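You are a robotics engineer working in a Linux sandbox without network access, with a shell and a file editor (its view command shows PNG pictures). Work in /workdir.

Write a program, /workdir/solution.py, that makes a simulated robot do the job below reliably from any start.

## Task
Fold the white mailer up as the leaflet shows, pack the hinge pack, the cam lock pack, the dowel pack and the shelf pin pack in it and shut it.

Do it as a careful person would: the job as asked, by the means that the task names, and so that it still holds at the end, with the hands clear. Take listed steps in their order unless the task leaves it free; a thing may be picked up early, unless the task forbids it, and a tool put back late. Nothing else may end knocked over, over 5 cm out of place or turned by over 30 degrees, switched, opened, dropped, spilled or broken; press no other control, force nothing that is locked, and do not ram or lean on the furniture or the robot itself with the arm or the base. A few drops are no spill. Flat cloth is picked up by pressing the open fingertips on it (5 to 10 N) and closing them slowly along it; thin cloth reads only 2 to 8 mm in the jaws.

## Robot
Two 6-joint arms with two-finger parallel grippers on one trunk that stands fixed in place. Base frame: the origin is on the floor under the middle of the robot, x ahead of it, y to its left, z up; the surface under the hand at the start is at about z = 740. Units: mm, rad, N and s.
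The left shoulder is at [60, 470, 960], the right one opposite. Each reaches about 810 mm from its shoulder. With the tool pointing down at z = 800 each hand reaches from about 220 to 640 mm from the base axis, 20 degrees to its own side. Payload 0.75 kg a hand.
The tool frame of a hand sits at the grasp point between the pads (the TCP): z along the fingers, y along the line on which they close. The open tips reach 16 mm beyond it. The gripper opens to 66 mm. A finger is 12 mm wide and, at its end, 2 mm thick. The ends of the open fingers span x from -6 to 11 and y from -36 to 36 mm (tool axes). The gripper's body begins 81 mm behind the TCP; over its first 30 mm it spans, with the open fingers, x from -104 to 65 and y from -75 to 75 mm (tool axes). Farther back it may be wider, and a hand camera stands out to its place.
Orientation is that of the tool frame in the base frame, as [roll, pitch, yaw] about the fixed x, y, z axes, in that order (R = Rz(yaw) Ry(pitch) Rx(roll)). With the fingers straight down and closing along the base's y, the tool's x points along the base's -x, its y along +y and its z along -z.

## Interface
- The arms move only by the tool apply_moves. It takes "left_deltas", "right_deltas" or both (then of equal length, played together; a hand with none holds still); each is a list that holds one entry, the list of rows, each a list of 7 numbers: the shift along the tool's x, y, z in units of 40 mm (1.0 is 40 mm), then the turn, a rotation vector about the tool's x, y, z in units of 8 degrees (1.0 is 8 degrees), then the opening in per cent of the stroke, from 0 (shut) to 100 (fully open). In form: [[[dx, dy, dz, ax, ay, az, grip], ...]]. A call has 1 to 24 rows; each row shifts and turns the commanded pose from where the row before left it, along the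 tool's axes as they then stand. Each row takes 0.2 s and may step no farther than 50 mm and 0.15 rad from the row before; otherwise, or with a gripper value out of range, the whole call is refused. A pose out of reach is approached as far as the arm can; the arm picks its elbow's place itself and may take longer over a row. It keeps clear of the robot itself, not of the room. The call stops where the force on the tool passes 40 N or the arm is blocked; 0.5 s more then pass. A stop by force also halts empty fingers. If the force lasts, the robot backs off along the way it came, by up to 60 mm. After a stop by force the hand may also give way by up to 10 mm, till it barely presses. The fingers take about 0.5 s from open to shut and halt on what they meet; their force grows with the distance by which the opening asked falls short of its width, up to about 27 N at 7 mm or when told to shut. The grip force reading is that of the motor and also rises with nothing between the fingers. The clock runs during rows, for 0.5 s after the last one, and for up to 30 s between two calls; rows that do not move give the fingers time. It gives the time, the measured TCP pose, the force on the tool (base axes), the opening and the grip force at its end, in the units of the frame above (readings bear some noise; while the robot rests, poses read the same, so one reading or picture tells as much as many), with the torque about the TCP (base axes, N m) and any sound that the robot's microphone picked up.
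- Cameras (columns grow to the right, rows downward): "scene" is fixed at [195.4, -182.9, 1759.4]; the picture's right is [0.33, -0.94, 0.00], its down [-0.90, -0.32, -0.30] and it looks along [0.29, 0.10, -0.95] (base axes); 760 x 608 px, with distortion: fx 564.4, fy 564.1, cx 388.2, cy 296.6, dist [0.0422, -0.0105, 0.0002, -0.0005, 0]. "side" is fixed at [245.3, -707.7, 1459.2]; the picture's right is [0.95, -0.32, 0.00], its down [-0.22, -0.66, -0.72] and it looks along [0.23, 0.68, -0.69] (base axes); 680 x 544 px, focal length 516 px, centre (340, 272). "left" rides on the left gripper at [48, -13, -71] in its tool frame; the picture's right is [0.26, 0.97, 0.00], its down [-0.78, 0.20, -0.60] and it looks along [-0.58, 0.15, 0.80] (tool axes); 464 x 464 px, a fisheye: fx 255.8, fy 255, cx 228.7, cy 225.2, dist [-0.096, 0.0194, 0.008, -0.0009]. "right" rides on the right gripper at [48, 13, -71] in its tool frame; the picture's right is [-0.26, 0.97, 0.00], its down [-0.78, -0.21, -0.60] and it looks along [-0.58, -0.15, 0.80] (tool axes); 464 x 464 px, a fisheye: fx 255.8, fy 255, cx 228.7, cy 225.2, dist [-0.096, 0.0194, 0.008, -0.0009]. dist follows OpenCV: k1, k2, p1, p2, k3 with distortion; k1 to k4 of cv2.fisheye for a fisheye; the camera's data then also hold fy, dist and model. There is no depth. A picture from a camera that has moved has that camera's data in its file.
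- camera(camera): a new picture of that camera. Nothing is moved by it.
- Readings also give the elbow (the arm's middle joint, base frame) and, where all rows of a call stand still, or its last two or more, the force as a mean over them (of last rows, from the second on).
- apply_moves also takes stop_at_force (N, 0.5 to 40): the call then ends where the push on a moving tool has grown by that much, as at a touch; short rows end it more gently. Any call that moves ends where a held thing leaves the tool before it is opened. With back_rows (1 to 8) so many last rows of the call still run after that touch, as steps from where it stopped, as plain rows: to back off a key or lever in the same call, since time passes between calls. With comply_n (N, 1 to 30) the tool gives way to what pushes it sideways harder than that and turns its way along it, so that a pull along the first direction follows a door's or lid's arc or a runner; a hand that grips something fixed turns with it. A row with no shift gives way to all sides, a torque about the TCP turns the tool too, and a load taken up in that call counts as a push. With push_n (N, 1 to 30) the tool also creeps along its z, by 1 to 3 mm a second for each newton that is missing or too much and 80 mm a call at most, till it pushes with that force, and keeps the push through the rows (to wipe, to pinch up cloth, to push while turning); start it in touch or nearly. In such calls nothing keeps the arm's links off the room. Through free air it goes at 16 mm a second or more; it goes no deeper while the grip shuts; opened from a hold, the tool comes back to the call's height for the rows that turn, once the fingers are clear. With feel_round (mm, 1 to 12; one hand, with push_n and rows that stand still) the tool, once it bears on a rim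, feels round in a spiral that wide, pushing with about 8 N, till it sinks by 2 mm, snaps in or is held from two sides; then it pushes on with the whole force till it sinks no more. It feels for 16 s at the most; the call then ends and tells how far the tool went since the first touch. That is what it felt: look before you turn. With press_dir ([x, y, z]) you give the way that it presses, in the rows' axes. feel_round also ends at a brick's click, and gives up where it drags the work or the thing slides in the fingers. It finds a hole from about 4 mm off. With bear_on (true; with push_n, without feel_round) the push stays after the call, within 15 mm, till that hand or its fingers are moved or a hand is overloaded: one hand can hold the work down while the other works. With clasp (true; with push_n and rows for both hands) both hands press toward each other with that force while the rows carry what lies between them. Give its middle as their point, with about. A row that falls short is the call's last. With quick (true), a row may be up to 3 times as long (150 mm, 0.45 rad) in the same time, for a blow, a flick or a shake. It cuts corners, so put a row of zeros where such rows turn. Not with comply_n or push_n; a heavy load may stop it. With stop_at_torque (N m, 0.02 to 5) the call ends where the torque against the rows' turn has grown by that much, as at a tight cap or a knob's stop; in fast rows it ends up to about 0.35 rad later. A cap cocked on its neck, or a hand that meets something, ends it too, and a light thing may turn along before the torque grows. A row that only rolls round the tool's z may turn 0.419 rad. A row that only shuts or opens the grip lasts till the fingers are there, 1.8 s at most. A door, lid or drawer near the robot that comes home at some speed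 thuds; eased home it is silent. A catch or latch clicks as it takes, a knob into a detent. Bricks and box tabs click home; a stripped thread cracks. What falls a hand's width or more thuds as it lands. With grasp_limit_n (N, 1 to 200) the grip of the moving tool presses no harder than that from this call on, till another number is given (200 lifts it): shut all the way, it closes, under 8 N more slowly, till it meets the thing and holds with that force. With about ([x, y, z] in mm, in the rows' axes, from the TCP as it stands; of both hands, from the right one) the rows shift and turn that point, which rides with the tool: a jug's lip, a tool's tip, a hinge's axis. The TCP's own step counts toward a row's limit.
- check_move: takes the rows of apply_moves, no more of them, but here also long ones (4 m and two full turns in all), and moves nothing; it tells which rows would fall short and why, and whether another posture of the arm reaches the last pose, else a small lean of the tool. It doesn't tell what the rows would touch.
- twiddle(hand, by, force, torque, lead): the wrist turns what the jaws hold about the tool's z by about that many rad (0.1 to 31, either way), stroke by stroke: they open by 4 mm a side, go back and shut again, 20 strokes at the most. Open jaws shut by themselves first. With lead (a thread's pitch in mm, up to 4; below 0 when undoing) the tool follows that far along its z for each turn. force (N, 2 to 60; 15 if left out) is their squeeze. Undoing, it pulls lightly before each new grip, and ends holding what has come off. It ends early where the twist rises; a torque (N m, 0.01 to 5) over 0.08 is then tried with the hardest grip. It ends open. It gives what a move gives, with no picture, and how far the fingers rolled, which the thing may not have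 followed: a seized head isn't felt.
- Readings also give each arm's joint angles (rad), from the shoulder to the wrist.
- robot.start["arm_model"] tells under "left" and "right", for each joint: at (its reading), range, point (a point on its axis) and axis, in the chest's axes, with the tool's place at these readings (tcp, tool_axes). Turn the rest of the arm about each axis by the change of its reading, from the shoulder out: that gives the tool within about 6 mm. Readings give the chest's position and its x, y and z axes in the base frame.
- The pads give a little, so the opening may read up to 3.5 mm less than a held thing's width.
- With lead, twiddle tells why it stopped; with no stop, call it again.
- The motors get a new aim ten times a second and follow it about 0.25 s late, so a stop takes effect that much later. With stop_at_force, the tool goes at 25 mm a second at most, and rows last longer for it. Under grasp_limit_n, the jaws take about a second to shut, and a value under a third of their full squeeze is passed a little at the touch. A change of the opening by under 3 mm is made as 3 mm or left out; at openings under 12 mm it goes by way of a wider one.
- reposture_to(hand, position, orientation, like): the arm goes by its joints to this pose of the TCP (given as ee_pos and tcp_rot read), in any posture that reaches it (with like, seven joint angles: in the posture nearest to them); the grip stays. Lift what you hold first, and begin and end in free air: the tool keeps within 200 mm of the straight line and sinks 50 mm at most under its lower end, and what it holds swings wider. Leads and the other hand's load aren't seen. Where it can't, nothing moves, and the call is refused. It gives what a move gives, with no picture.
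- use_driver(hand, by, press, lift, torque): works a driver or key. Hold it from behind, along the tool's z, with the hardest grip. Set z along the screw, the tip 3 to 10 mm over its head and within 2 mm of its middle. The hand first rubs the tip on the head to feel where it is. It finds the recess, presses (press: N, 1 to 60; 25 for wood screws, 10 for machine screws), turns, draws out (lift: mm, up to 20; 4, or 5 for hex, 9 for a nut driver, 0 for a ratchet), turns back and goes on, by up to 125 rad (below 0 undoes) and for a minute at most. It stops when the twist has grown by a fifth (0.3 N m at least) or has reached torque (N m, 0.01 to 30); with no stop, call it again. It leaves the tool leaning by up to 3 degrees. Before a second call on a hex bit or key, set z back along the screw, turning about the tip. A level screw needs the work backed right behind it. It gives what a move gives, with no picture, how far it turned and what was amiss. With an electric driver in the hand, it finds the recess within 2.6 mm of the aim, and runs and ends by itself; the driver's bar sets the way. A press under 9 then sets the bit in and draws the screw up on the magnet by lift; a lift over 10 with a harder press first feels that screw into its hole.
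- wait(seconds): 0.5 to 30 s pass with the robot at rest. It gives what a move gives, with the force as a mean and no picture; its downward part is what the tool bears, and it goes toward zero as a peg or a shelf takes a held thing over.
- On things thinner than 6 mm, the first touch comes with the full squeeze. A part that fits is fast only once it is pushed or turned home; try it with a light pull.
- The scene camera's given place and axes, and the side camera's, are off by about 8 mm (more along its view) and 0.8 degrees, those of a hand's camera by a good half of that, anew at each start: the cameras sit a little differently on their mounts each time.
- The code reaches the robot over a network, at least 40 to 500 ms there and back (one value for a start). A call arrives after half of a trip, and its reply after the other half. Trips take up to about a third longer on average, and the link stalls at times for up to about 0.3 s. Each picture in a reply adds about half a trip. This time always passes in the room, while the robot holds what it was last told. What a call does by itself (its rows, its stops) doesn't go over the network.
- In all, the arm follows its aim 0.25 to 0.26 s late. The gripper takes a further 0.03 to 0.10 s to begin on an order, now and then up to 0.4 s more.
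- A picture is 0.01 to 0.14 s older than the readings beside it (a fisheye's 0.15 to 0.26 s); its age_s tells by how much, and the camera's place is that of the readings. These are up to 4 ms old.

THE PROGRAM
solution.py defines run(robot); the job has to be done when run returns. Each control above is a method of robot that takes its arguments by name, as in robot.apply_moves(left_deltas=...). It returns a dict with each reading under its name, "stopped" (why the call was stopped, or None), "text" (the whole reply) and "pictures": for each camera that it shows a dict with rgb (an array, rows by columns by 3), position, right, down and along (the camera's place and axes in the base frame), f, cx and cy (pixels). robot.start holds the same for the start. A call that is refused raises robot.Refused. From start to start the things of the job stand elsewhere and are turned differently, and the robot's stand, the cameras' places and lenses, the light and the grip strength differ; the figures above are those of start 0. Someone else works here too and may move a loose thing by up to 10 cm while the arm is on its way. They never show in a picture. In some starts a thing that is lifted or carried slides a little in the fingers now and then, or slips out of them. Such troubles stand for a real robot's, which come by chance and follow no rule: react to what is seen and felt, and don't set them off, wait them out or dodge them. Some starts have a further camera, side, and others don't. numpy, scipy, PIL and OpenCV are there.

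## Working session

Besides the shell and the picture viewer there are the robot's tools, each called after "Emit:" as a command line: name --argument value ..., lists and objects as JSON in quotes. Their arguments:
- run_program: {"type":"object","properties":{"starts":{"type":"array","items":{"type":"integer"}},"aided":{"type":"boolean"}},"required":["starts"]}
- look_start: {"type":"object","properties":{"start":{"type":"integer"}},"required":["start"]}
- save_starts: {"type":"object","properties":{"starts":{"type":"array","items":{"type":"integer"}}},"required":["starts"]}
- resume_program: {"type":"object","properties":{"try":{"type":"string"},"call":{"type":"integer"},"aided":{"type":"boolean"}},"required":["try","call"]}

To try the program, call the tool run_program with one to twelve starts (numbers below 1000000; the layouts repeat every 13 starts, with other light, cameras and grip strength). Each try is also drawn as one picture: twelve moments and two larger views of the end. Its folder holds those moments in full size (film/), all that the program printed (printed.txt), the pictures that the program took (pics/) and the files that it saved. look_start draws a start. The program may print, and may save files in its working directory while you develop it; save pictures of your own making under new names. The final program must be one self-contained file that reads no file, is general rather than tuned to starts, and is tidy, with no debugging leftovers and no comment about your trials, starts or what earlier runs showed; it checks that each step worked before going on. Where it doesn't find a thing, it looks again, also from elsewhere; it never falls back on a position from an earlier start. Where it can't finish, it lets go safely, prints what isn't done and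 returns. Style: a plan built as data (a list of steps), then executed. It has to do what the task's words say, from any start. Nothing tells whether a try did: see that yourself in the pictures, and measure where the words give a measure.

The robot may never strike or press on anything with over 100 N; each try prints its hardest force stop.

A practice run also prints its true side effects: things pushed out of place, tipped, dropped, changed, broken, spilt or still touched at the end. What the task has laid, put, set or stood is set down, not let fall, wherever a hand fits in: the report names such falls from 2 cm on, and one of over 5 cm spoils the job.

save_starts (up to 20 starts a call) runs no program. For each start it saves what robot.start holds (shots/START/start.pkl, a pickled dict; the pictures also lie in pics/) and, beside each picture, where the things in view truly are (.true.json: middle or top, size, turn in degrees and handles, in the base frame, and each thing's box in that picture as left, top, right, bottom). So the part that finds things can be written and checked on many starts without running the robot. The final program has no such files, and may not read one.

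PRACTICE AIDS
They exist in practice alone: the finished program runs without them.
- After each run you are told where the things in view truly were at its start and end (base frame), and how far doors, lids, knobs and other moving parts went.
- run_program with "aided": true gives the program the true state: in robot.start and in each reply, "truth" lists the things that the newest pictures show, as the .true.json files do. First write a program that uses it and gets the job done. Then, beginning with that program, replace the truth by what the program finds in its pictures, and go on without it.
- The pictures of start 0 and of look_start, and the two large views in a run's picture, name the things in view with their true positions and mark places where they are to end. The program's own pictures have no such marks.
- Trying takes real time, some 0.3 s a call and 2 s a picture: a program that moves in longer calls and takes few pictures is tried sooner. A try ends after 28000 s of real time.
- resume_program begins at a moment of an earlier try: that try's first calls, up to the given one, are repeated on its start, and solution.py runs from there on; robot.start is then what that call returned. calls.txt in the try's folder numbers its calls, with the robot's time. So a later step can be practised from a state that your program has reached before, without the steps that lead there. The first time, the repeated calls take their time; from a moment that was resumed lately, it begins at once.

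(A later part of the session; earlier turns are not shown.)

Emit:
run_program --starts '[136,137,138,139,140,141,142,143,144,145,146,147]'

```text
start 136: the program ran to its end; ended at 1121 s after 426 calls; force stops 0; side effects: none; picture: runs/094_start136/film.png
truly, at the start (base frame, mm): white mailer middle [357.0, -32.0, 741.0], turned -115.0 degrees; hinge pack middle [526.0, 344.0, 751.0], turned -166.0 degrees; white mailer inside top [361.0, -34.0, 743.0], turned -115.0 degrees; cam lock pack middle [401.0, 339.0, 749.0], turned 7.0 degrees; dowel pack middle [488.0, -304.0, 749.0], turned -102.0 degrees; shelf pin pack middle [260.0, -329.0, 748.0], turned 141.0 degrees; white mailer right back ear middle [382.0, -177.0, 741.0], turned to 0.0 degrees (shut 90.0, open 0.0); white mailer right outer wall middle [302.0, -148.0, 741.0], turned to -0.0 degrees (shut 90.0, open 0.0); white mailer right wall top middle [288.0, -178.0, 741.0], turned to 0.0 degrees (shut 90.0, open 0.0); white mailer right lid wing middle [465.0, -204.0, 741.0], turned to 0.0 degrees (shut 90.0, open 0.0); white mailer right inner wall middle [274.0, -207.0, 741.0], turned to 0.0 degrees (shut 90.0, open 0.0); white mailer back wall middle [435.0, -69.0, 741.0], turned to -0.0 degrees (shut 90.0, open 0.0); white mailer left inner wall middle [440.0, 142.0, 741.0], turned to 0.0 degrees (shut 90.0, open 0.0); white mailer lid middle [511.0, -105.0, 741.0], turned to -0.0 degrees (shut 90.0, open 0.0); white mailer left front ear middle [332.0, 112.0, 741.0], turned to -0.0 degrees (shut 90.0, open 0.0); white mailer left wall top middle [426.0, 113.0, 741.0], turned to 0.0 degrees (shut 90.0, open 0.0)
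truly, at the end (base frame, mm): white mailer middle [381.0, -2.0, 741.0], turned -90.0 degrees; hinge pack middle [383.0, 31.0, 754.0], turned -179.0 degrees; white mailer inside top [385.0, -2.0, 743.0], turned -90.0 degrees; cam lock pack middle [384.0, 35.0, 774.0], turned 179.0 degrees; dowel pack middle [384.0, -36.0, 752.0], turned 0.0 degrees; shelf pin pack middle [382.0, -37.0, 769.0], turned 0.0 degrees; white mailer right wall top middle [381.0, -97.0, 800.0], turned to 91.6 degrees (shut 90.0, open 0.0); white mailer left wall top middle [382.0, 94.0, 801.0], turned to 90.2 degrees (shut 90.0, open 0.0); white mailer right outer wall middle [381.0, -100.0, 771.0], turned to 89.5 degrees (shut 90.0, open 0.0); white mailer right front ear middle [349.0, -97.0, 770.0], turned to 89.5 degrees (shut 90.0, open 0.0); white mailer left outer wall middle [382.0, 97.0, 771.0], turned to 89.5 degrees (shut 90.0, open 0.0); white mailer left front ear middle [350.0, 94.0, 770.0], turned to 89.5 degrees (shut 90.0, open 0.0); white mailer right inner wall middle [381.0, -93.0, 771.0], turned to 87.7 degrees (shut 90.0, open 0.0); white mailer right lid wing middle [381.0, -87.0, 777.0], turned to 94.9 degrees (shut 90.0, open 0.0); white mailer left inner wall middle [382.0, 90.0, 771.0], turned to 89.1 degrees (shut 90.0, open 0.0); white mailer left lid wing middle [382.0, 85.0, 777.0], turned to 90.4 degrees (shut 90.0, open 0.0)
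truly, parts that move: white mailer right back ear turns from 90 (shut) to 0 (open) degrees: 0 at the start, -1.1 to 135.9 on the way, 89.5 at the end; white mailer right outer wall turns from 90 (shut) to 0 (open) degrees: -0 at the start, -0 to 90.4 on the way, 89.5 at the end; white mailer right wall top turns from 90 (shut) to 0 (open) degrees: 0 at the start, 0 to 98 on the way, 91.6 at the end; white mailer right lid wing turns from 90 (shut) to 0 (open) degrees: 0 at the start, 0 to 161.5 on the way, 94.9 at the end; white mailer right inner wall turns from 90 (shut) to 0 (open) degrees: 0 at the start, 0 to 108 on the way, 87.7 at the end; white mailer back wall turns from 90 (shut) to 0 (open) degrees: -0 at the start, -0 to 91.3 on the way, 91.1 at the end; white mailer left inner wall turns from 90 (shut) to 0 (open) degrees: 0 at the start, 0 to 109.3 on the way, 89.1 at the end; white mailer lid turns from 90 (shut) to 0 (open) degrees: -0 at the start, -8.3 to 90.7 on the way, 90.7 at the end
The mailer is folded, packed and shut.

start 137: the program ran to its end; ended at 1262 s after 429 calls; force stops 0; side effects: none; picture: runs/094_start137/film.png
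truly, at the start (base frame, mm): white mailer middle [331.0, -77.0, 741.0], turned -79.0 degrees; hinge pack middle [374.0, 339.0, 751.0], turned 109.0 degrees; white mailer inside top [335.0, -76.0, 743.0], turned -79.0 degrees; cam lock pack middle [455.0, 289.0, 749.0], turned 99.0 degrees; dowel pack middle [312.0, -379.0, 749.0], turned -11.0 degrees; shelf pin pack middle [449.0, -321.0, 748.0], turned -158.0 degrees; white mailer right inner wall middle [369.0, -267.0, 741.0], turned to 0.0 degrees (shut 90.0, open 0.0); white mailer right wall top middle [362.0, -235.0, 741.0], turned to 0.0 degrees (shut 90.0, open 0.0); white mailer right back ear middle [437.0, -178.0, 741.0], turned to 0.0 degrees (shut 90.0, open 0.0); white mailer left wall top middle [299.0, 80.0, 741.0], turned to 0.0 degrees (shut 90.0, open 0.0); white mailer left back ear middle [390.0, 57.0, 741.0], turned to 0.0 degrees (shut 90.0, open 0.0); white mailer left outer wall middle [305.0, 48.0, 741.0], turned to -0.0 degrees (shut 90.0, open 0.0); white mailer left inner wall middle [293.0, 112.0, 741.0], turned to 0.0 degrees (shut 90.0, open 0.0); white mailer right outer wall middle [356.0, -203.0, 741.0], turned to -0.0 degrees (shut 90.0, open 0.0); white mailer right lid wing middle [520.0, -150.0, 741.0], turned to 0.0 degrees (shut 90.0, open 0.0); white mailer left lid wing middle [477.0, 63.0, 741.0], turned to 0.0 degrees (shut 90.0, open 0.0)
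truly, at the end (base frame, mm): white mailer middle [362.0, 1.0, 741.0], turned -91.0 degrees; hinge pack middle [365.0, 32.0, 754.0], turned -1.0 degrees; white mailer inside top [366.0, 1.0, 743.0], turned -91.0 degrees; cam lock pack middle [366.0, 33.0, 774.0], turned -2.0 degrees; dowel pack middle [369.0, -35.0, 752.0], turned 178.0 degrees; shelf pin pack middle [370.0, -34.0, 769.0], turned -1.0 degrees; white mailer left wall top middle [364.0, 96.0, 800.0], turned to 93.3 degrees (shut 90.0, open 0.0); white mailer right wall top middle [360.0, -95.0, 801.0], turned to 89.5 degrees (shut 90.0, open 0.0); white mailer left outer wall middle [364.0, 99.0, 771.0], turned to 89.5 degrees (shut 90.0, open 0.0); white mailer right outer wall middle [360.0, -98.0, 771.0], turned to 89.5 degrees (shut 90.0, open 0.0); white mailer left front ear middle [332.0, 96.0, 770.0], turned to 89.5 degrees (shut 90.0, open 0.0); white mailer right front ear middle [328.0, -94.0, 770.0], turned to 89.5 degrees (shut 90.0, open 0.0); white mailer right inner wall middle [360.0, -91.0, 772.0], turned to 89.8 degrees (shut 90.0, open 0.0); white mailer left inner wall middle [364.0, 92.0, 771.0], turned to 86.0 degrees (shut 90.0, open 0.0); white mailer left lid wing middle [364.0, 86.0, 777.0], turned to 94.6 degrees (shut 90.0, open 0.0); white mailer right lid wing middle [360.0, -84.0, 777.0], turned to 96.5 degrees (shut 90.0, open 0.0)
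truly, parts that move: white mailer right inner wall turns from 90 (shut) to 0 (open) degrees: 0 at the start, 0 to 110.6 on the way, 89.8 at the end; white mailer right wall top turns from 90 (shut) to 0 (open) degrees: 0 at the start, 0 to 98.1 on the way, 89.5 at the end; white mailer right back ear turns from 90 (shut) to 0 (open) degrees: 0 at the start, -1 to 131.1 on the way, 89.5 at the end; white mailer left wall top turns from 90 (shut) to 0 (open) degrees: 0 at the start, -0.8 to 98.2 on the way, 93.3 at the end; white mailer left back ear turns from 90 (shut) to 0 (open) degrees: 0 at the start, -7.9 to 131.6 on the way, 89.5 at the end; white mailer left outer wall turns from 90 (shut) to 0 (open) degrees: -0 at the start, -0.1 to 90.4 on the way, 89.5 at the end; white mailer left inner wall turns from 90 (shut) to 0 (open) degrees: 0 at the start, 0 to 109.4 on the way, 86 at the end; white mailer right outer wall turns from 90 (shut) to 0 (open) degrees: -0 at the start, -0 to 90.4 on the way, 89.5 at the end
Trouble while trying to make room: carry: stopped in row 7 (left hand): the held thing left the tool; the commanded pose is now the measured one.
The mailer is folded, packed and shut.

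start 138: the program ran to its end; ended at 1138 s after 413 calls; force stops 0; side effects: none; picture: runs/094_start138/film.png
truly, at the start (base frame, mm): white mailer middle [311.0, 79.0, 741.0], turned -127.0 degrees; hinge pack middle [431.0, 451.0, 751.0], turned -54.0 degrees; white mailer inside top [314.0, 77.0, 743.0], turned -127.0 degrees; cam lock pack middle [458.0, 341.0, 749.0], turned 115.0 degrees; dowel pack middle [369.0, -223.0, 749.0], turned 82.0 degrees; shelf pin pack middle [522.0, -258.0, 748.0], turned 5.0 degrees; white mailer right back ear middle [307.0, -67.0, 741.0], turned to 0.0 degrees (shut 90.0, open 0.0); white mailer right lid wing middle [383.0, -110.0, 741.0], turned to 0.0 degrees (shut 90.0, open 0.0); white mailer back wall middle [380.0, 28.0, 741.0], turned to -0.0 degrees (shut 90.0, open 0.0); white mailer lid middle [447.0, -22.0, 741.0], turned to -0.0 degrees (shut 90.0, open 0.0); white mailer right outer wall middle [234.0, -24.0, 741.0], turned to -0.0 degrees (shut 90.0, open 0.0); white mailer right wall top middle [215.0, -50.0, 741.0], turned to 0.0 degrees (shut 90.0, open 0.0); white mailer right inner wall middle [195.0, -76.0, 741.0], turned to 0.0 degrees (shut 90.0, open 0.0); white mailer tuck flap middle [512.0, -70.0, 741.0], turned to -0.0 degrees (shut 90.0, open 0.0); white mailer right front ear middle [171.0, 33.0, 741.0], turned to -0.0 degrees (shut 90.0, open 0.0); white mailer left lid wing middle [513.0, 65.0, 741.0], turned to 0.0 degrees (shut 90.0, open 0.0)
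truly, at the end (base frame, mm): white mailer middle [373.0, 2.0, 741.0], turned -89.0 degrees; hinge pack middle [375.0, 32.0, 754.0], turned -179.0 degrees; cam lock pack middle [374.0, 36.0, 774.0], turned 1.0 degrees; dowel pack middle [375.0, -30.0, 752.0], turned -178.0 degrees; shelf pin pack middle [376.0, -28.0, 769.0], turned 1.0 degrees; white mailer right wall top middle [374.0, -93.0, 801.0], turned to 90.3 degrees (shut 90.0, open 0.0); white mailer left wall top middle [371.0, 97.0, 800.0], turned to 91.6 degrees (shut 90.0, open 0.0); white mailer right outer wall middle [374.0, -96.0, 771.0], turned to 89.5 degrees (shut 90.0, open 0.0); white mailer right front ear middle [342.0, -93.0, 770.0], turned to 89.5 degrees (shut 90.0, open 0.0); white mailer left outer wall middle [371.0, 101.0, 771.0], turned to 89.5 degrees (shut 90.0, open 0.0); white mailer left front ear middle [339.0, 97.0, 770.0], turned to 89.5 degrees (shut 90.0, open 0.0); white mailer right inner wall middle [374.0, -89.0, 771.0], turned to 89.0 degrees (shut 90.0, open 0.0); white mailer right lid wing middle [375.0, -84.0, 777.0], turned to 91.4 degrees (shut 90.0, open 0.0); white mailer left inner wall middle [371.0, 94.0, 771.0], turned to 87.7 degrees (shut 90.0, open 0.0); white mailer left lid wing middle [371.0, 88.0, 777.0], turned to 92.7 degrees (shut 90.0, open 0.0); white mailer right back ear middle [405.0, -92.0, 769.0], turned to 89.5 degrees (shut 90.0, open 0.0)
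truly, parts that move: white mailer right back ear turns from 90 (shut) to 0 (open) degrees: 0 at the start, -1.2 to 130.7 on the way, 89.5 at the end; white mailer right lid wing turns from 90 (shut) to 0 (open) degrees: 0 at the start, 0 to 155.6 on the way, 91.4 at the end; white mailer back wall turns from 90 (shut) to 0 (open) degrees: -0 at the start, -0.1 to 91.3 on the way, 91 at the end; white mailer lid turns from 90 (shut) to 0 (open) degrees: -0 at the start, -9.6 to 90.8 on the way, 90.8 at the end; white mailer right outer wall turns from 90 (shut) to 0 (open) degrees: -0 at the start, -0 to 90.4 on the way, 89.5 at the end; white mailer right wall top turns from 90 (shut) to 0 (open) degrees: 0 at the start, 0 to 99.2 on the way, 90.3 at the end; white mailer right inner wall turns from 90 (shut) to 0 (open) degrees: 0 at the start, 0 to 107.2 on the way, 89 at the end; white mailer tuck flap turns from 90 (shut) to 0 (open) degrees: -0 at the start, -0.3 to 115 on the way, 88.8 at the end
The mailer is folded, packed and shut.

start 139: the program ran to its end; ended at 1161 s after 404 calls; force stops 0; side effects: none; picture: runs/094_start139/film.png
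truly, at the start (base frame, mm): white mailer middle [355.0, 50.0, 741.0], turned -94.0 degrees; hinge pack middle [574.0, 369.0, 751.0], turned -149.0 degrees; white mailer inside top [359.0, 50.0, 743.0], turned -94.0 degrees; cam lock pack middle [477.0, 402.0, 749.0], turned 91.0 degrees; dowel pack middle [315.0, -303.0, 749.0], turned 132.0 degrees; shelf pin pack middle [462.0, -208.0, 748.0], turned 160.0 degrees; white mailer right outer wall middle [346.0, -78.0, 741.0], turned to -0.0 degrees (shut 90.0, open 0.0); white mailer right wall top middle [344.0, -111.0, 741.0], turned to 0.0 degrees (shut 90.0, open 0.0); white mailer right inner wall middle [342.0, -143.0, 741.0], turned to 0.0 degrees (shut 90.0, open 0.0); white mailer right front ear middle [262.0, -64.0, 741.0], turned to -0.0 degrees (shut 90.0, open 0.0); white mailer right back ear middle [431.0, -76.0, 741.0], turned to 0.0 degrees (shut 90.0, open 0.0); white mailer left wall top middle [367.0, 210.0, 741.0], turned to 0.0 degrees (shut 90.0, open 0.0); white mailer left inner wall middle [369.0, 243.0, 741.0], turned to 0.0 degrees (shut 90.0, open 0.0); white mailer left outer wall middle [365.0, 178.0, 741.0], turned to -0.0 degrees (shut 90.0, open 0.0); white mailer left front ear middle [280.0, 176.0, 741.0], turned to -0.0 degrees (shut 90.0, open 0.0); white mailer front wall middle [270.0, 56.0, 741.0], turned to 0.0 degrees (shut 90.0, open 0.0)
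truly, at the end (base frame, mm): white mailer middle [364.0, 7.0, 741.0], turned -92.0 degrees; hinge pack middle [366.0, 37.0, 754.0], turned 178.0 degrees; white mailer inside top [368.0, 7.0, 743.0], turned -92.0 degrees; cam lock pack middle [367.0, 41.0, 774.0], turned -1.0 degrees; dowel pack middle [362.0, -26.0, 752.0], turned -2.0 degrees; shelf pin pack middle [366.0, -25.0, 769.0], turned -2.0 degrees; white mailer left wall top middle [366.0, 102.0, 801.0], turned to 89.5 degrees (shut 90.0, open 0.0); white mailer right wall top middle [361.0, -89.0, 800.0], turned to 91.7 degrees (shut 90.0, open 0.0); white mailer left outer wall middle [366.0, 105.0, 771.0], turned to 89.5 degrees (shut 90.0, open 0.0); white mailer right outer wall middle [361.0, -92.0, 771.0], turned to 89.5 degrees (shut 90.0, open 0.0); white mailer left front ear middle [334.0, 103.0, 770.0], turned to 89.5 degrees (shut 90.0, open 0.0); white mailer right front ear middle [329.0, -88.0, 770.0], turned to 89.5 degrees (shut 90.0, open 0.0); white mailer left inner wall middle [366.0, 98.0, 772.0], turned to 89.8 degrees (shut 90.0, open 0.0); white mailer right inner wall middle [361.0, -85.0, 771.0], turned to 87.6 degrees (shut 90.0, open 0.0); white mailer left lid wing middle [366.0, 92.0, 777.0], turned to 94.2 degrees (shut 90.0, open 0.0); white mailer right lid wing middle [361.0, -79.0, 777.0], turned to 94.2 degrees (shut 90.0, open 0.0)
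truly, parts that move: white mailer right outer wall turns from 90 (shut) to 0 (open) degrees: -0 at the start, -0 to 90.4 on the way, 89.5 at the end; white mailer right wall top turns from 90 (shut) to 0 (open) degrees: 0 at the start, 0 to 96.6 on the way, 91.7 at the end; white mailer right inner wall turns from 90 (shut) to 0 (open) degrees: 0 at the start, 0 to 109.7 on the way, 87.6 at the end; white mailer right front ear turns from 90 (shut) to 0 (open) degrees: -0 at the start, -16.3 to 138.7 on the way, 89.5 at the end; white mailer right back ear turns from 90 (shut) to 0 (open) degrees: 0 at the start, -1.1 to 132.1 on the way, 89.5 at the end; white mailer left wall top turns from 90 (shut) to 0 (open) degrees: 0 at the start, -0.7 to 98.2 on the way, 89.5 at the end; white mailer left inner wall turns from 90 (shut) to 0 (open) degrees: 0 at the start, 0 to 109.6 on the way, 89.8 at the end; white mailer left outer wall turns from 90 (shut) to 0 (open) degrees: -0 at the start, -0.2 to 90.5 on the way, 89.5 at the end
The mailer is folded, packed and shut.

start 140: the program ran to its end; ended at 1326 s after 454 calls; force stops 0; side effects: none; picture: runs/094_start140/film.png
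truly, at the start (base frame, mm): white mailer middle [369.0, 10.0, 741.0], turned -57.0 degrees; hinge pack middle [669.0, 235.0, 751.0], turned -156.0 degrees; white mailer inside top [372.0, 12.0, 743.0], turned -57.0 degrees; cam lock pack middle [550.0, 311.0, 749.0], turned -87.0 degrees; dowel pack middle [435.0, -266.0, 749.0], turned 14.0 degrees; shelf pin pack middle [444.0, -342.0, 748.0], turned -43.0 degrees; white mailer right front ear middle [362.0, -137.0, 741.0], turned to -0.0 degrees (shut 90.0, open 0.0); white mailer front wall middle [297.0, -36.0, 741.0], turned to 0.0 degrees (shut 90.0, open 0.0); white mailer right outer wall middle [438.0, -98.0, 741.0], turned to -0.0 degrees (shut 90.0, open 0.0); white mailer right wall top middle [456.0, -126.0, 741.0], turned to 0.0 degrees (shut 90.0, open 0.0); white mailer right inner wall middle [473.0, -153.0, 741.0], turned to 0.0 degrees (shut 90.0, open 0.0); white mailer right back ear middle [505.0, -45.0, 741.0], turned to 0.0 degrees (shut 90.0, open 0.0); white mailer left front ear middle [233.0, 65.0, 741.0], turned to -0.0 degrees (shut 90.0, open 0.0); white mailer back wall middle [441.0, 56.0, 741.0], turned to -0.0 degrees (shut 90.0, open 0.0); white mailer left outer wall middle [300.0, 118.0, 741.0], turned to -0.0 degrees (shut 90.0, open 0.0); white mailer right lid wing middle [572.0, 11.0, 741.0], turned to 0.0 degrees (shut 90.0, open 0.0)
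truly, at the end (base frame, mm): cam lock pack middle [374.0, 34.0, 774.0], turned 0.0 degrees; dowel pack middle [377.0, -32.0, 752.0], turned -1.0 degrees; shelf pin pack middle [376.0, -34.0, 769.0], turned 180.0 degrees; white mailer left wall top middle [375.0, 97.0, 800.0], turned to 90.5 degrees (shut 90.0, open 0.0); white mailer right wall top middle [374.0, -93.0, 800.0], turned to 90.5 degrees (shut 90.0, open 0.0); white mailer left outer wall middle [375.0, 100.0, 771.0], turned to 89.5 degrees (shut 90.0, open 0.0); white mailer right outer wall middle [374.0, -97.0, 771.0], turned to 89.5 degrees (shut 90.0, open 0.0); white mailer left inner wall middle [375.0, 93.0, 771.0], turned to 88.8 degrees (shut 90.0, open 0.0); white mailer left lid wing middle [375.0, 87.0, 777.0], turned to 94.9 degrees (shut 90.0, open 0.0); white mailer right inner wall middle [374.0, -90.0, 771.0], turned to 88.8 degrees (shut 90.0, open 0.0); white mailer right lid wing middle [374.0, -84.0, 777.0], turned to 94.4 degrees (shut 90.0, open 0.0); white mailer lid middle [375.0, 2.0, 799.0], turned to 90.7 degrees (shut 90.0, open 0.0); white mailer tuck flap middle [321.0, 2.0, 771.0], turned to 88.9 degrees (shut 90.0, open 0.0); white mailer front wall middle [318.0, 2.0, 771.0], turned to 89.4 degrees (shut 90.0, open 0.0); white mailer back wall middle [430.0, 2.0, 771.0], turned to 91.0 degrees (shut 90.0, open 0.0)
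truly, parts that move: white mailer right front ear turns from 90 (shut) to 0 (open) degrees: -0 at the start, -14.6 to 140.8 on the way, 89.5 at the end; white mailer front wall turns from 90 (shut) to 0 (open) degrees: 0 at the start, 0 to 141.9 on the way, 89.4 at the end; white mailer right outer wall turns from 90 (shut) to 0 (open) degrees: -0 at the start, -0 to 90.4 on the way, 89.5 at the end; white mailer right wall top turns from 90 (shut) to 0 (open) degrees: 0 at the start, 0 to 99.2 on the way, 90.5 at the end; white mailer right inner wall turns from 90 (shut) to 0 (open) degrees: 0 at the start, 0 to 108 on the way, 88.8 at the end; white mailer right back ear turns from 90 (shut) to 0 (open) degrees: 0 at the start, -1 to 134 on the way, 89.5 at the end; white mailer left front ear turns from 90 (shut) to 0 (open) degrees: -0 at the start, -37.4 to 139 on the way, 89.5 at the end; white mailer back wall turns from 90 (shut) to 0 (open) degrees: -0 at the start, -0 to 91.3 on the way, 91 at the end
Trouble while trying to pack the cam lock pack: carry: stopped in row 7 (left hand): the held thing left the tool; the commanded pose is now the measured one.
The mailer is folded, packed and shut.

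start 141: the program ran to its end; ended at 1175 s after 414 calls; force stops 0; side effects: none; picture: runs/094_start141/film.png
truly, at the start (base frame, mm): white mailer middle [318.0, 57.0, 741.0], turned -115.0 degrees; hinge pack middle [585.0, 296.0, 751.0], turned -37.0 degrees; white mailer inside top [322.0, 56.0, 743.0], turned -115.0 degrees; cam lock pack middle [372.0, 356.0, 749.0], turned 152.0 degrees; dowel pack middle [240.0, -283.0, 749.0], turned 128.0 degrees; shelf pin pack middle [572.0, -230.0, 748.0], turned -81.0 degrees; white mailer left inner wall middle [400.0, 232.0, 741.0], turned to 0.0 degrees (shut 90.0, open 0.0); white mailer left wall top middle [386.0, 203.0, 741.0], turned to 0.0 degrees (shut 90.0, open 0.0); white mailer left outer wall middle [372.0, 173.0, 741.0], turned to -0.0 degrees (shut 90.0, open 0.0); white mailer left back ear middle [445.0, 130.0, 741.0], turned to 0.0 degrees (shut 90.0, open 0.0); white mailer left front ear middle [292.0, 202.0, 741.0], turned to -0.0 degrees (shut 90.0, open 0.0); white mailer right wall top middle [250.0, -88.0, 741.0], turned to 0.0 degrees (shut 90.0, open 0.0); white mailer right inner wall middle [236.0, -118.0, 741.0], turned to 0.0 degrees (shut 90.0, open 0.0); white mailer right outer wall middle [264.0, -59.0, 741.0], turned to -0.0 degrees (shut 90.0, open 0.0); white mailer right back ear middle [344.0, -87.0, 741.0], turned to 0.0 degrees (shut 90.0, open 0.0); white mailer left lid wing middle [519.0, 83.0, 741.0], turned to 0.0 degrees (shut 90.0, open 0.0)
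truly, at the end (base frame, mm): white mailer middle [369.0, 0.0, 741.0], turned -90.0 degrees; hinge pack middle [373.0, 31.0, 754.0], turned 1.0 degrees; cam lock pack middle [370.0, 31.0, 774.0], turned 1.0 degrees; dowel pack middle [372.0, -34.0, 752.0], turned -1.0 degrees; white mailer left wall top middle [368.0, 96.0, 800.0], turned to 93.4 degrees (shut 90.0, open 0.0); white mailer right wall top middle [369.0, -95.0, 800.0], turned to 93.5 degrees (shut 90.0, open 0.0); white mailer left outer wall middle [368.0, 99.0, 771.0], turned to 89.5 degrees (shut 90.0, open 0.0); white mailer left front ear middle [337.0, 95.0, 770.0], turned to 89.5 degrees (shut 90.0, open 0.0); white mailer right outer wall middle [369.0, -98.0, 771.0], turned to 89.5 degrees (shut 90.0, open 0.0); white mailer right front ear middle [337.0, -95.0, 770.0], turned to 89.5 degrees (shut 90.0, open 0.0); white mailer left inner wall middle [368.0, 92.0, 771.0], turned to 85.8 degrees (shut 90.0, open 0.0); white mailer left lid wing middle [369.0, 85.0, 777.0], turned to 95.0 degrees (shut 90.0, open 0.0); white mailer right inner wall middle [369.0, -91.0, 771.0], turned to 85.8 degrees (shut 90.0, open 0.0); white mailer right lid wing middle [369.0, -85.0, 777.0], turned to 93.5 degrees (shut 90.0, open 0.0); white mailer right back ear middle [400.0, -95.0, 769.0], turned to 89.5 degrees (shut 90.0, open 0.0); white mailer lid middle [369.0, 0.0, 799.0], turned to 90.6 degrees (shut 90.0, open 0.0)
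truly, parts that move: white mailer left inner wall turns from 90 (shut) to 0 (open) degrees: 0 at the start, 0 to 109.8 on the way, 85.8 at the end; white mailer left wall top turns from 90 (shut) to 0 (open) degrees: 0 at the start, -0.8 to 98 on the way, 93.4 at the end; white mailer left outer wall turns from 90 (shut) to 0 (open) degrees: -0 at the start, -0.3 to 90.4 on the way, 89.5 at the end; white mailer left back ear turns from 90 (shut) to 0 (open) degrees: 0 at the start, -7.6 to 132.2 on the way, 89.5 at the end; white mailer left front ear turns from 90 (shut) to 0 (open) degrees: -0 at the start, -39.5 to 140.8 on the way, 89.5 at the end; white mailer right wall top turns from 90 (shut) to 0 (open) degrees: 0 at the start, 0 to 99 on the way, 93.5 at the end; white mailer right inner wall turns from 90 (shut) to 0 (open) degrees: 0 at the start, 0 to 110.1 on the way, 85.8 at the end; white mailer right outer wall turns from 90 (shut) to 0 (open) degrees: -0 at the start, -0 to 90.4 on the way, 89.5 at the end
The mailer is folded, packed and shut.

start 142: the program ran to its end; ended at 1233 s after 402 calls; force stops 0; side effects: none; picture: runs/094_start142/film.png
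truly, at the start (base frame, mm): white mailer middle [334.0, -58.0, 741.0], turned -102.0 degrees; hinge pack middle [334.0, 317.0, 751.0], turned -4.0 degrees; white mailer inside top [338.0, -59.0, 743.0], turned -102.0 degrees; cam lock pack middle [534.0, 303.0, 749.0], turned 19.0 degrees; dowel pack middle [509.0, -427.0, 749.0], turned -140.0 degrees; shelf pin pack middle [469.0, -291.0, 748.0], turned 36.0 degrees; white mailer left inner wall middle [375.0, 130.0, 741.0], turned to 0.0 degrees (shut 90.0, open 0.0); white mailer left wall top middle [368.0, 99.0, 741.0], turned to 0.0 degrees (shut 90.0, open 0.0); white mailer left outer wall middle [361.0, 67.0, 741.0], turned to -0.0 degrees (shut 90.0, open 0.0); white mailer left back ear middle [442.0, 41.0, 741.0], turned to 0.0 degrees (shut 90.0, open 0.0); white mailer left front ear middle [277.0, 77.0, 741.0], turned to -0.0 degrees (shut 90.0, open 0.0); white mailer right back ear middle [392.0, -193.0, 741.0], turned to 0.0 degrees (shut 90.0, open 0.0); white mailer right outer wall middle [307.0, -184.0, 741.0], turned to -0.0 degrees (shut 90.0, open 0.0); white mailer right wall top middle [300.0, -216.0, 741.0], turned to 0.0 degrees (shut 90.0, open 0.0); white mailer right inner wall middle [294.0, -247.0, 741.0], turned to 0.0 degrees (shut 90.0, open 0.0); white mailer right lid wing middle [479.0, -201.0, 741.0], turned to 0.0 degrees (shut 90.0, open 0.0)
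truly, at the end (base frame, mm): white mailer middle [368.0, -2.0, 741.0], turned -90.0 degrees; hinge pack middle [364.0, 27.0, 754.0], turned -179.0 degrees; white mailer inside top [372.0, -2.0, 743.0], turned -90.0 degrees; cam lock pack middle [372.0, 28.0, 774.0], turned -2.0 degrees; dowel pack middle [372.0, -34.0, 752.0], turned 1.0 degrees; shelf pin pack middle [369.0, -34.0, 769.0], turned -179.0 degrees; white mailer right wall top middle [368.0, -97.0, 801.0], turned to 89.9 degrees (shut 90.0, open 0.0); white mailer left wall top middle [368.0, 93.0, 800.0], turned to 93.2 degrees (shut 90.0, open 0.0); white mailer right outer wall middle [368.0, -101.0, 771.0], turned to 89.5 degrees (shut 90.0, open 0.0); white mailer left outer wall middle [368.0, 96.0, 771.0], turned to 89.5 degrees (shut 90.0, open 0.0); white mailer left front ear middle [336.0, 93.0, 770.0], turned to 89.5 degrees (shut 90.0, open 0.0); white mailer right front ear middle [336.0, -97.0, 770.0], turned to 89.5 degrees (shut 90.0, open 0.0); white mailer right inner wall middle [368.0, -94.0, 772.0], turned to 89.4 degrees (shut 90.0, open 0.0); white mailer left inner wall middle [368.0, 89.0, 771.0], turned to 86.1 degrees (shut 90.0, open 0.0); white mailer left lid wing middle [369.0, 83.0, 777.0], turned to 93.8 degrees (shut 90.0, open 0.0); white mailer right lid wing middle [368.0, -86.0, 777.0], turned to 97.9 degrees (shut 90.0, open 0.0)
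truly, parts that move: white mailer left inner wall turns from 90 (shut) to 0 (open) degrees: 0 at the start, 0 to 110.3 on the way, 86.1 at the end; white mailer left wall top turns from 90 (shut) to 0 (open) degrees: 0 at the start, -0.9 to 97.3 on the way, 93.2 at the end; white mailer left outer wall turns from 90 (shut) to 0 (open) degrees: -0 at the start, -0.1 to 90.5 on the way, 89.5 at the end; white mailer left back ear turns from 90 (shut) to 0 (open) degrees: 0 at the start, -7.4 to 133.6 on the way, 89.5 at the end; white mailer left front ear turns from 90 (shut) to 0 (open) degrees: -0 at the start, -39 to 144.4 on the way, 89.5 at the end; white mailer right back ear turns from 90 (shut) to 0 (open) degrees: 0 at the start, -1.1 to 133.4 on the way, 89.5 at the end; white mailer right outer wall turns from 90 (shut) to 0 (open) degrees: -0 at the start, -0 to 90.4 on the way, 89.5 at the end; white mailer right wall top turns from 90 (shut) to 0 (open) degrees: 0 at the start, 0 to 99 on the way, 89.9 at the end
The mailer is folded, packed and shut.

start 143: the program ran to its end; ended at 1227 s after 419 calls; force stops 0; side effects: none; picture: runs/094_start143/film.png
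truly, at the start (base frame, mm): white mailer middle [339.0, -84.0, 741.0], turned -121.0 degrees; hinge pack middle [683.0, 165.0, 751.0], turned 13.0 degrees; white mailer inside top [342.0, -86.0, 743.0], turned -121.0 degrees; cam lock pack middle [479.0, 331.0, 749.0], turned 121.0 degrees; dowel pack middle [386.0, -405.0, 749.0], turned -13.0 degrees; shelf pin pack middle [567.0, -364.0, 748.0], turned 8.0 degrees; white mailer left front ear middle [329.0, 62.0, 741.0], turned to -0.0 degrees (shut 90.0, open 0.0); white mailer front wall middle [266.0, -39.0, 741.0], turned to 0.0 degrees (shut 90.0, open 0.0); white mailer right back ear middle [348.0, -230.0, 741.0], turned to 0.0 degrees (shut 90.0, open 0.0); white mailer right lid wing middle [428.0, -266.0, 741.0], turned to 0.0 degrees (shut 90.0, open 0.0); white mailer left outer wall middle [406.0, 25.0, 741.0], turned to -0.0 degrees (shut 90.0, open 0.0); white mailer left wall top middle [423.0, 53.0, 741.0], turned to 0.0 degrees (shut 90.0, open 0.0); white mailer left inner wall middle [440.0, 81.0, 741.0], turned to 0.0 degrees (shut 90.0, open 0.0); white mailer right outer wall middle [272.0, -193.0, 741.0], turned to -0.0 degrees (shut 90.0, open 0.0); white mailer right wall top middle [255.0, -221.0, 741.0], turned to 0.0 degrees (shut 90.0, open 0.0); white mailer back wall middle [412.0, -129.0, 741.0], turned to -0.0 degrees (shut 90.0, open 0.0)
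truly, at the end (base frame, mm): white mailer middle [377.0, 0.0, 741.0], turned -90.0 degrees; hinge pack middle [379.0, 26.0, 754.0], turned 1.0 degrees; white mailer inside top [381.0, 0.0, 743.0], turned -90.0 degrees; dowel pack middle [381.0, -33.0, 752.0], turned 180.0 degrees; shelf pin pack middle [380.0, -34.0, 769.0], turned 0.0 degrees; white mailer left wall top middle [377.0, 95.0, 800.0], turned to 91.4 degrees (shut 90.0, open 0.0); white mailer right wall top middle [378.0, -95.0, 800.0], turned to 92.4 degrees (shut 90.0, open 0.0); white mailer left outer wall middle [377.0, 99.0, 771.0], turned to 89.5 degrees (shut 90.0, open 0.0); white mailer right outer wall middle [378.0, -98.0, 771.0], turned to 89.5 degrees (shut 90.0, open 0.0); white mailer left front ear middle [345.0, 95.0, 770.0], turned to 89.5 degrees (shut 90.0, open 0.0); white mailer right front ear middle [346.0, -95.0, 770.0], turned to 89.5 degrees (shut 90.0, open 0.0); white mailer left inner wall middle [377.0, 92.0, 771.0], turned to 87.9 degrees (shut 90.0, open 0.0); white mailer right inner wall middle [378.0, -91.0, 771.0], turned to 86.9 degrees (shut 90.0, open 0.0); white mailer left lid wing middle [377.0, 85.0, 777.0], turned to 95.5 degrees (shut 90.0, open 0.0); white mailer right lid wing middle [379.0, -86.0, 777.0], turned to 93.3 degrees (shut 90.0, open 0.0); white mailer right back ear middle [409.0, -95.0, 769.0], turned to 89.5 degrees (shut 90.0, open 0.0)
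truly, parts that move: white mailer left front ear turns from 90 (shut) to 0 (open) degrees: -0 at the start, -39.8 to 141.3 on the way, 89.5 at the end; white mailer front wall turns from 90 (shut) to 0 (open) degrees: 0 at the start, 0 to 142.9 on the way, 89.3 at the end; white mailer right back ear turns from 90 (shut) to 0 (open) degrees: 0 at the start, -1.1 to 131.4 on the way, 89.5 at the end; white mailer right lid wing turns from 90 (shut) to 0 (open) degrees: 0 at the start, 0 to 158.4 on the way, 93.3 at the end; white mailer left outer wall turns from 90 (shut) to 0 (open) degrees: -0 at the start, -0.4 to 90.5 on the way, 89.5 at the end; white mailer left wall top turns from 90 (shut) to 0 (open) degrees: 0 at the start, -0.9 to 97.4 on the way, 91.4 at the end; white mailer left inner wall turns from 90 (shut) to 0 (open) degrees: 0 at the start, 0 to 109.9 on the way, 87.9 at the end; white mailer right outer wall turns from 90 (shut) to 0 (open) degrees: -0 at the start, -0 to 90.4 on the way, 89.5 at the end
The mailer is folded, packed and shut.

start 144: the program ran to its end; ended at 1318 s after 410 calls; force stops 0; side effects: none; picture: runs/094_start144/film.png
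truly, at the start (base frame, mm): white mailer middle [302.0, 1.0, 741.0], turned -111.0 degrees; hinge pack middle [290.0, 371.0, 751.0], turned -83.0 degrees; white mailer inside top [306.0, 0.0, 743.0], turned -111.0 degrees; cam lock pack middle [456.0, 302.0, 749.0], turned 85.0 degrees; dowel pack middle [433.0, -359.0, 749.0], turned 56.0 degrees; shelf pin pack middle [510.0, -232.0, 748.0], turned -66.0 degrees; white mailer right back ear middle [337.0, -141.0, 741.0], turned to 0.0 degrees (shut 90.0, open 0.0); white mailer left front ear middle [267.0, 144.0, 741.0], turned to -0.0 degrees (shut 90.0, open 0.0); white mailer left wall top middle [361.0, 151.0, 741.0], turned to 0.0 degrees (shut 90.0, open 0.0); white mailer left outer wall middle [349.0, 120.0, 741.0], turned to -0.0 degrees (shut 90.0, open 0.0); white mailer left inner wall middle [372.0, 181.0, 741.0], turned to 0.0 degrees (shut 90.0, open 0.0); white mailer right outer wall middle [256.0, -118.0, 741.0], turned to -0.0 degrees (shut 90.0, open 0.0); white mailer right wall top middle [244.0, -149.0, 741.0], turned to 0.0 degrees (shut 90.0, open 0.0); white mailer right inner wall middle [232.0, -179.0, 741.0], turned to 0.0 degrees (shut 90.0, open 0.0); white mailer right lid wing middle [422.0, -162.0, 741.0], turned to 0.0 degrees (shut 90.0, open 0.0); white mailer back wall middle [382.0, -30.0, 741.0], turned to -0.0 degrees (shut 90.0, open 0.0)
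truly, at the end (base frame, mm): white mailer middle [367.0, 2.0, 741.0], turned -89.0 degrees; dowel pack middle [365.0, -32.0, 752.0], turned -179.0 degrees; shelf pin pack middle [368.0, -33.0, 769.0], turned 180.0 degrees; white mailer left wall top middle [366.0, 97.0, 800.0], turned to 91.0 degrees (shut 90.0, open 0.0); white mailer right wall top middle [368.0, -93.0, 800.0], turned to 93.6 degrees (shut 90.0, open 0.0); white mailer left outer wall middle [366.0, 101.0, 771.0], turned to 89.5 degrees (shut 90.0, open 0.0); white mailer right outer wall middle [368.0, -96.0, 771.0], turned to 89.5 degrees (shut 90.0, open 0.0); white mailer right front ear middle [336.0, -93.0, 770.0], turned to 89.5 degrees (shut 90.0, open 0.0); white mailer left front ear middle [334.0, 97.0, 770.0], turned to 89.5 degrees (shut 90.0, open 0.0); white mailer left inner wall middle [366.0, 94.0, 771.0], turned to 88.4 degrees (shut 90.0, open 0.0); white mailer right inner wall middle [368.0, -89.0, 771.0], turned to 85.7 degrees (shut 90.0, open 0.0); white mailer right lid wing middle [368.0, -84.0, 777.0], turned to 91.5 degrees (shut 90.0, open 0.0); white mailer left lid wing middle [366.0, 87.0, 777.0], turned to 96.5 degrees (shut 90.0, open 0.0); white mailer left back ear middle [397.0, 98.0, 769.0], turned to 89.5 degrees (shut 90.0, open 0.0); white mailer right back ear middle [399.0, -93.0, 769.0], turned to 89.5 degrees (shut 90.0, open 0.0); white mailer lid middle [367.0, 2.0, 798.0], turned to 91.2 degrees (shut 90.0, open 0.0)
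truly, parts that move: white mailer right back ear turns from 90 (shut) to 0 (open) degrees: 0 at the start, -1.1 to 133.3 on the way, 89.5 at the end; white mailer left front ear turns from 90 (shut) to 0 (open) degrees: -0 at the start, -39.5 to 139.1 on the way, 89.5 at the end; white mailer left wall top turns from 90 (shut) to 0 (open) degrees: 0 at the start, -0.8 to 98.1 on the way, 91 at the end; white mailer left outer wall turns from 90 (shut) to 0 (open) degrees: -0 at the start, -0.4 to 90.5 on the way, 89.5 at the end; white mailer left inner wall turns from 90 (shut) to 0 (open) degrees: 0 at the start, 0 to 109.3 on the way, 88.4 at the end; white mailer right outer wall turns from 90 (shut) to 0 (open) degrees: -0 at the start, -0 to 90.4 on the way, 89.5 at the end; white mailer right wall top turns from 90 (shut) to 0 (open) degrees: 0 at the start, 0 to 97.9 on the way, 93.6 at the end; white mailer right inner wall turns from 90 (shut) to 0 (open) degrees: 0 at the start, 0 to 109.2 on the way, 85.7 at the end
The mailer is folded, packed and shut.

start 145: the program ran to its end; ended at 1120 s after 415 calls; force stops 0; side effects: none; picture: runs/094_start145/film.png
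truly, at the start (base frame, mm): white mailer middle [353.0, 53.0, 741.0], turned -97.0 degrees; hinge pack middle [400.0, 411.0, 751.0], turned 124.0 degrees; white mailer inside top [357.0, 52.0, 743.0], turned -97.0 degrees; cam lock pack middle [542.0, 285.0, 749.0], turned 39.0 degrees; dowel pack middle [350.0, -240.0, 749.0], turned 116.0 degrees; shelf pin pack middle [462.0, -212.0, 748.0], turned 41.0 degrees; white mailer right wall top middle [334.0, -107.0, 741.0], turned to 0.0 degrees (shut 90.0, open 0.0); white mailer right outer wall middle [338.0, -74.0, 741.0], turned to -0.0 degrees (shut 90.0, open 0.0); white mailer right inner wall middle [330.0, -139.0, 741.0], turned to 0.0 degrees (shut 90.0, open 0.0); white mailer right back ear middle [423.0, -76.0, 741.0], turned to 0.0 degrees (shut 90.0, open 0.0); white mailer left wall top middle [371.0, 213.0, 741.0], turned to 0.0 degrees (shut 90.0, open 0.0); white mailer right front ear middle [255.0, -56.0, 741.0], turned to -0.0 degrees (shut 90.0, open 0.0); white mailer left inner wall middle [375.0, 245.0, 741.0], turned to 0.0 degrees (shut 90.0, open 0.0); white mailer left outer wall middle [367.0, 180.0, 741.0], turned to -0.0 degrees (shut 90.0, open 0.0); white mailer left back ear middle [451.0, 162.0, 741.0], turned to 0.0 degrees (shut 90.0, open 0.0); white mailer left front ear middle [282.0, 182.0, 741.0], turned to -0.0 degrees (shut 90.0, open 0.0)
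truly, at the end (base frame, mm): white mailer middle [368.0, -3.0, 741.0], turned -91.0 degrees; white mailer inside top [372.0, -3.0, 743.0], turned -91.0 degrees; dowel pack middle [368.0, -36.0, 752.0], turned 179.0 degrees; white mailer left wall top middle [369.0, 92.0, 801.0], turned to 88.2 degrees (shut 90.0, open 0.0); white mailer right wall top middle [367.0, -98.0, 801.0], turned to 90.1 degrees (shut 90.0, open 0.0); white mailer left outer wall middle [369.0, 96.0, 771.0], turned to 89.5 degrees (shut 90.0, open 0.0); white mailer right outer wall middle [367.0, -101.0, 771.0], turned to 89.5 degrees (shut 90.0, open 0.0); white mailer right front ear middle [335.0, -98.0, 770.0], turned to 89.5 degrees (shut 90.0, open 0.0); white mailer left inner wall middle [369.0, 89.0, 772.0], turned to 91.1 degrees (shut 90.0, open 0.0); white mailer right inner wall middle [367.0, -94.0, 772.0], turned to 89.2 degrees (shut 90.0, open 0.0); white mailer left lid wing middle [369.0, 83.0, 778.0], turned to 93.9 degrees (shut 90.0, open 0.0); white mailer right lid wing middle [367.0, -88.0, 778.0], turned to 95.2 degrees (shut 90.0, open 0.0); white mailer right back ear middle [398.0, -98.0, 769.0], turned to 89.5 degrees (shut 90.0, open 0.0); white mailer lid middle [369.0, -3.0, 799.0], turned to 90.0 degrees (shut 90.0, open 0.0); white mailer tuck flap middle [314.0, -2.0, 772.0], turned to 89.6 degrees (shut 90.0, open 0.0); white mailer front wall middle [311.0, -2.0, 771.0], turned to 89.2 degrees (shut 90.0, open 0.0)
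truly, parts that move: white mailer right wall top turns from 90 (shut) to 0 (open) degrees: 0 at the start, 0 to 98.1 on the way, 90.1 at the end; white mailer right outer wall turns from 90 (shut) to 0 (open) degrees: -0 at the start, -0 to 90.4 on the way, 89.5 at the end; white mailer right inner wall turns from 90 (shut) to 0 (open) degrees: 0 at the start, 0 to 108.5 on the way, 89.2 at the end; white mailer right back ear turns from 90 (shut) to 0 (open) degrees: 0 at the start, -1.1 to 132 on the way, 89.5 at the end; white mailer left wall top turns from 90 (shut) to 0 (open) degrees: 0 at the start, -0.8 to 97.9 on the way, 88.2 at the end; white mailer right front ear turns from 90 (shut) to 0 (open) degrees: -0 at the start, -14.7 to 140.4 on the way, 89.5 at the end; white mailer left inner wall turns from 90 (shut) to 0 (open) degrees: 0 at the start, 0 to 109.7 on the way, 91.1 at the end; white mailer left outer wall turns from 90 (shut) to 0 (open) degrees: -0 at the start, -0.4 to 90.5 on the way, 89.5 at the end
The mailer is folded, packed and shut.

start 146: the program ran to its end; ended at 1214 s after 412 calls; force stops 0; side effects: none; picture: runs/094_start146/film.png
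truly, at the start (base frame, mm): white mailer middle [356.0, -56.0, 741.0], turned -76.0 degrees; hinge pack middle [509.0, 297.0, 751.0], turned -142.0 degrees; white mailer inside top [360.0, -55.0, 743.0], turned -76.0 degrees; cam lock pack middle [251.0, 288.0, 749.0], turned -109.0 degrees; dowel pack middle [251.0, -309.0, 749.0], turned 49.0 degrees; shelf pin pack middle [547.0, -317.0, 748.0], turned -9.0 degrees; white mailer right outer wall middle [386.0, -180.0, 741.0], turned to -0.0 degrees (shut 90.0, open 0.0); white mailer right wall top middle [394.0, -212.0, 741.0], turned to 0.0 degrees (shut 90.0, open 0.0); white mailer right inner wall middle [402.0, -243.0, 741.0], turned to 0.0 degrees (shut 90.0, open 0.0); white mailer right front ear middle [302.0, -192.0, 741.0], turned to -0.0 degrees (shut 90.0, open 0.0); white mailer right back ear middle [467.0, -152.0, 741.0], turned to 0.0 degrees (shut 90.0, open 0.0); white mailer left wall top middle [317.0, 101.0, 741.0], turned to 0.0 degrees (shut 90.0, open 0.0); white mailer left inner wall middle [310.0, 132.0, 741.0], turned to 0.0 degrees (shut 90.0, open 0.0); white mailer front wall middle [272.0, -76.0, 741.0], turned to 0.0 degrees (shut 90.0, open 0.0); white mailer left outer wall middle [325.0, 69.0, 741.0], turned to -0.0 degrees (shut 90.0, open 0.0); white mailer back wall middle [439.0, -35.0, 741.0], turned to -0.0 degrees (shut 90.0, open 0.0)
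truly, at the end (base frame, mm): white mailer middle [372.0, 3.0, 741.0], turned -91.0 degrees; hinge pack middle [380.0, 34.0, 754.0], turned 180.0 degrees; cam lock pack middle [373.0, 38.0, 774.0], turned 1.0 degrees; shelf pin pack middle [376.0, -31.0, 769.0], turned -1.0 degrees; white mailer right wall top middle [371.0, -93.0, 800.0], turned to 93.4 degrees (shut 90.0, open 0.0); white mailer left wall top middle [373.0, 98.0, 801.0], turned to 89.8 degrees (shut 90.0, open 0.0); white mailer right outer wall middle [371.0, -96.0, 771.0], turned to 89.5 degrees (shut 90.0, open 0.0); white mailer left outer wall middle [373.0, 101.0, 771.0], turned to 89.5 degrees (shut 90.0, open 0.0); white mailer left inner wall middle [373.0, 94.0, 772.0], turned to 89.5 degrees (shut 90.0, open 0.0); white mailer right inner wall middle [371.0, -89.0, 771.0], turned to 85.9 degrees (shut 90.0, open 0.0); white mailer right lid wing middle [372.0, -83.0, 777.0], turned to 93.6 degrees (shut 90.0, open 0.0); white mailer left lid wing middle [373.0, 88.0, 777.0], turned to 95.3 degrees (shut 90.0, open 0.0); white mailer left back ear middle [404.0, 97.0, 769.0], turned to 89.5 degrees (shut 90.0, open 0.0); white mailer right back ear middle [402.0, -93.0, 769.0], turned to 89.5 degrees (shut 90.0, open 0.0); white mailer lid middle [372.0, 3.0, 798.0], turned to 91.1 degrees (shut 90.0, open 0.0); white mailer front wall middle [315.0, 3.0, 771.0], turned to 89.2 degrees (shut 90.0, open 0.0)
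truly, parts that move: white mailer right outer wall turns from 90 (shut) to 0 (open) degrees: -0 at the start, -0 to 90.4 on the way, 89.5 at the end; white mailer right wall top turns from 90 (shut) to 0 (open) degrees: 0 at the start, 0 to 98.9 on the way, 93.4 at the end; white mailer right inner wall turns from 90 (shut) to 0 (open) degrees: 0 at the start, 0 to 106.9 on the way, 85.9 at the end; white mailer right front ear turns from 90 (shut) to 0 (open) degrees: -0 at the start, -17.6 to 134.9 on the way, 89.5 at the end; white mailer right back ear turns from 90 (shut) to 0 (open) degrees: 0 at the start, -1.1 to 133.6 on the way, 89.5 at the end; white mailer left wall top turns from 90 (shut) to 0 (open) degrees: 0 at the start, -0.6 to 98.3 on the way, 89.8 at the end; white mailer left inner wall turns from 90 (shut) to 0 (open) degrees: 0 at the start, 0 to 109.9 on the way, 89.5 at the end; white mailer front wall turns from 90 (shut) to 0 (open) degrees: 0 at the start, 0 to 142.7 on the way, 89.2 at the end
The mailer is folded, packed and shut.

start 147: the program ran to its end; ended at 1200 s after 435 calls; force stops 0; side effects: none; picture: runs/094_start147/film.png
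truly, at the start (base frame, mm): white mailer middle [330.0, 42.0, 741.0], turned -86.0 degrees; hinge pack middle [310.0, 368.0, 751.0], turned -146.0 degrees; white mailer inside top [334.0, 42.0, 743.0], turned -86.0 degrees; cam lock pack middle [442.0, 282.0, 749.0], turned 2.0 degrees; dowel pack middle [369.0, -250.0, 749.0], turned 126.0 degrees; shelf pin pack middle [506.0, -282.0, 748.0], turned -17.0 degrees; white mailer right front ear middle [254.0, -83.0, 741.0], turned to -0.0 degrees (shut 90.0, open 0.0); white mailer right outer wall middle [339.0, -86.0, 741.0], turned to -0.0 degrees (shut 90.0, open 0.0); white mailer right wall top middle [341.0, -118.0, 741.0], turned to 0.0 degrees (shut 90.0, open 0.0); white mailer right inner wall middle [343.0, -151.0, 741.0], turned to 0.0 degrees (shut 90.0, open 0.0); white mailer front wall middle [245.0, 36.0, 741.0], turned to 0.0 degrees (shut 90.0, open 0.0); white mailer left outer wall middle [321.0, 170.0, 741.0], turned to -0.0 degrees (shut 90.0, open 0.0); white mailer right back ear middle [423.0, -72.0, 741.0], turned to 0.0 degrees (shut 90.0, open 0.0); white mailer left wall top middle [319.0, 203.0, 741.0], turned to 0.0 degrees (shut 90.0, open 0.0); white mailer left inner wall middle [317.0, 235.0, 741.0], turned to 0.0 degrees (shut 90.0, open 0.0); white mailer left front ear middle [238.0, 156.0, 741.0], turned to -0.0 degrees (shut 90.0, open 0.0)
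truly, at the end (base frame, mm): white mailer middle [371.0, 6.0, 741.0], turned -90.0 degrees; hinge pack middle [372.0, 35.0, 754.0], turned 1.0 degrees; white mailer inside top [375.0, 6.0, 743.0], turned -90.0 degrees; dowel pack middle [373.0, -29.0, 752.0], turned 1.0 degrees; shelf pin pack middle [376.0, -28.0, 769.0], turned 2.0 degrees; white mailer left wall top middle [371.0, 101.0, 800.0], turned to 93.1 degrees (shut 90.0, open 0.0); white mailer right wall top middle [371.0, -89.0, 801.0], turned to 90.2 degrees (shut 90.0, open 0.0); white mailer left outer wall middle [371.0, 104.0, 771.0], turned to 89.5 degrees (shut 90.0, open 0.0); white mailer left front ear middle [339.0, 101.0, 770.0], turned to 89.5 degrees (shut 90.0, open 0.0); white mailer right outer wall middle [371.0, -93.0, 771.0], turned to 89.5 degrees (shut 90.0, open 0.0); white mailer right front ear middle [339.0, -89.0, 770.0], turned to 89.5 degrees (shut 90.0, open 0.0); white mailer left inner wall middle [371.0, 97.0, 771.0], turned to 86.2 degrees (shut 90.0, open 0.0); white mailer right inner wall middle [371.0, -86.0, 771.0], turned to 89.1 degrees (shut 90.0, open 0.0); white mailer left lid wing middle [371.0, 91.0, 777.0], turned to 95.1 degrees (shut 90.0, open 0.0); white mailer right lid wing middle [371.0, -80.0, 777.0], turned to 93.7 degrees (shut 90.0, open 0.0); white mailer left back ear middle [402.0, 101.0, 769.0], turned to 89.5 degrees (shut 90.0, open 0.0)
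truly, parts that move: white mailer right front ear turns from 90 (shut) to 0 (open) degrees: -0 at the start, -13.7 to 139.1 on the way, 89.5 at the end; white mailer right outer wall turns from 90 (shut) to 0 (open) degrees: -0 at the start, -0 to 90.4 on the way, 89.5 at the end; white mailer right wall top turns from 90 (shut) to 0 (open) degrees: 0 at the start, 0 to 99.2 on the way, 90.2 at the end; white mailer right inner wall turns from 90 (shut) to 0 (open) degrees: 0 at the start, 0 to 107.5 on the way, 89.1 at the end; white mailer front wall turns from 90 (shut) to 0 (open) degrees: 0 at the start, 0 to 141.4 on the way, 89.4 at the end; white mailer left outer wall turns from 90 (shut) to 0 (open) degrees: -0 at the start, -0.3 to 90.4 on the way, 89.5 at the end; white mailer right back ear turns from 90 (shut) to 0 (open) degrees: 0 at the start, -1.1 to 132.9 on the way, 89.5 at the end; white mailer left wall top turns from 90 (shut) to 0 (open) degrees: 0 at the start, -0.7 to 98.1 on the way, 93.1 at the end
The mailer is folded, packed and shut.
```

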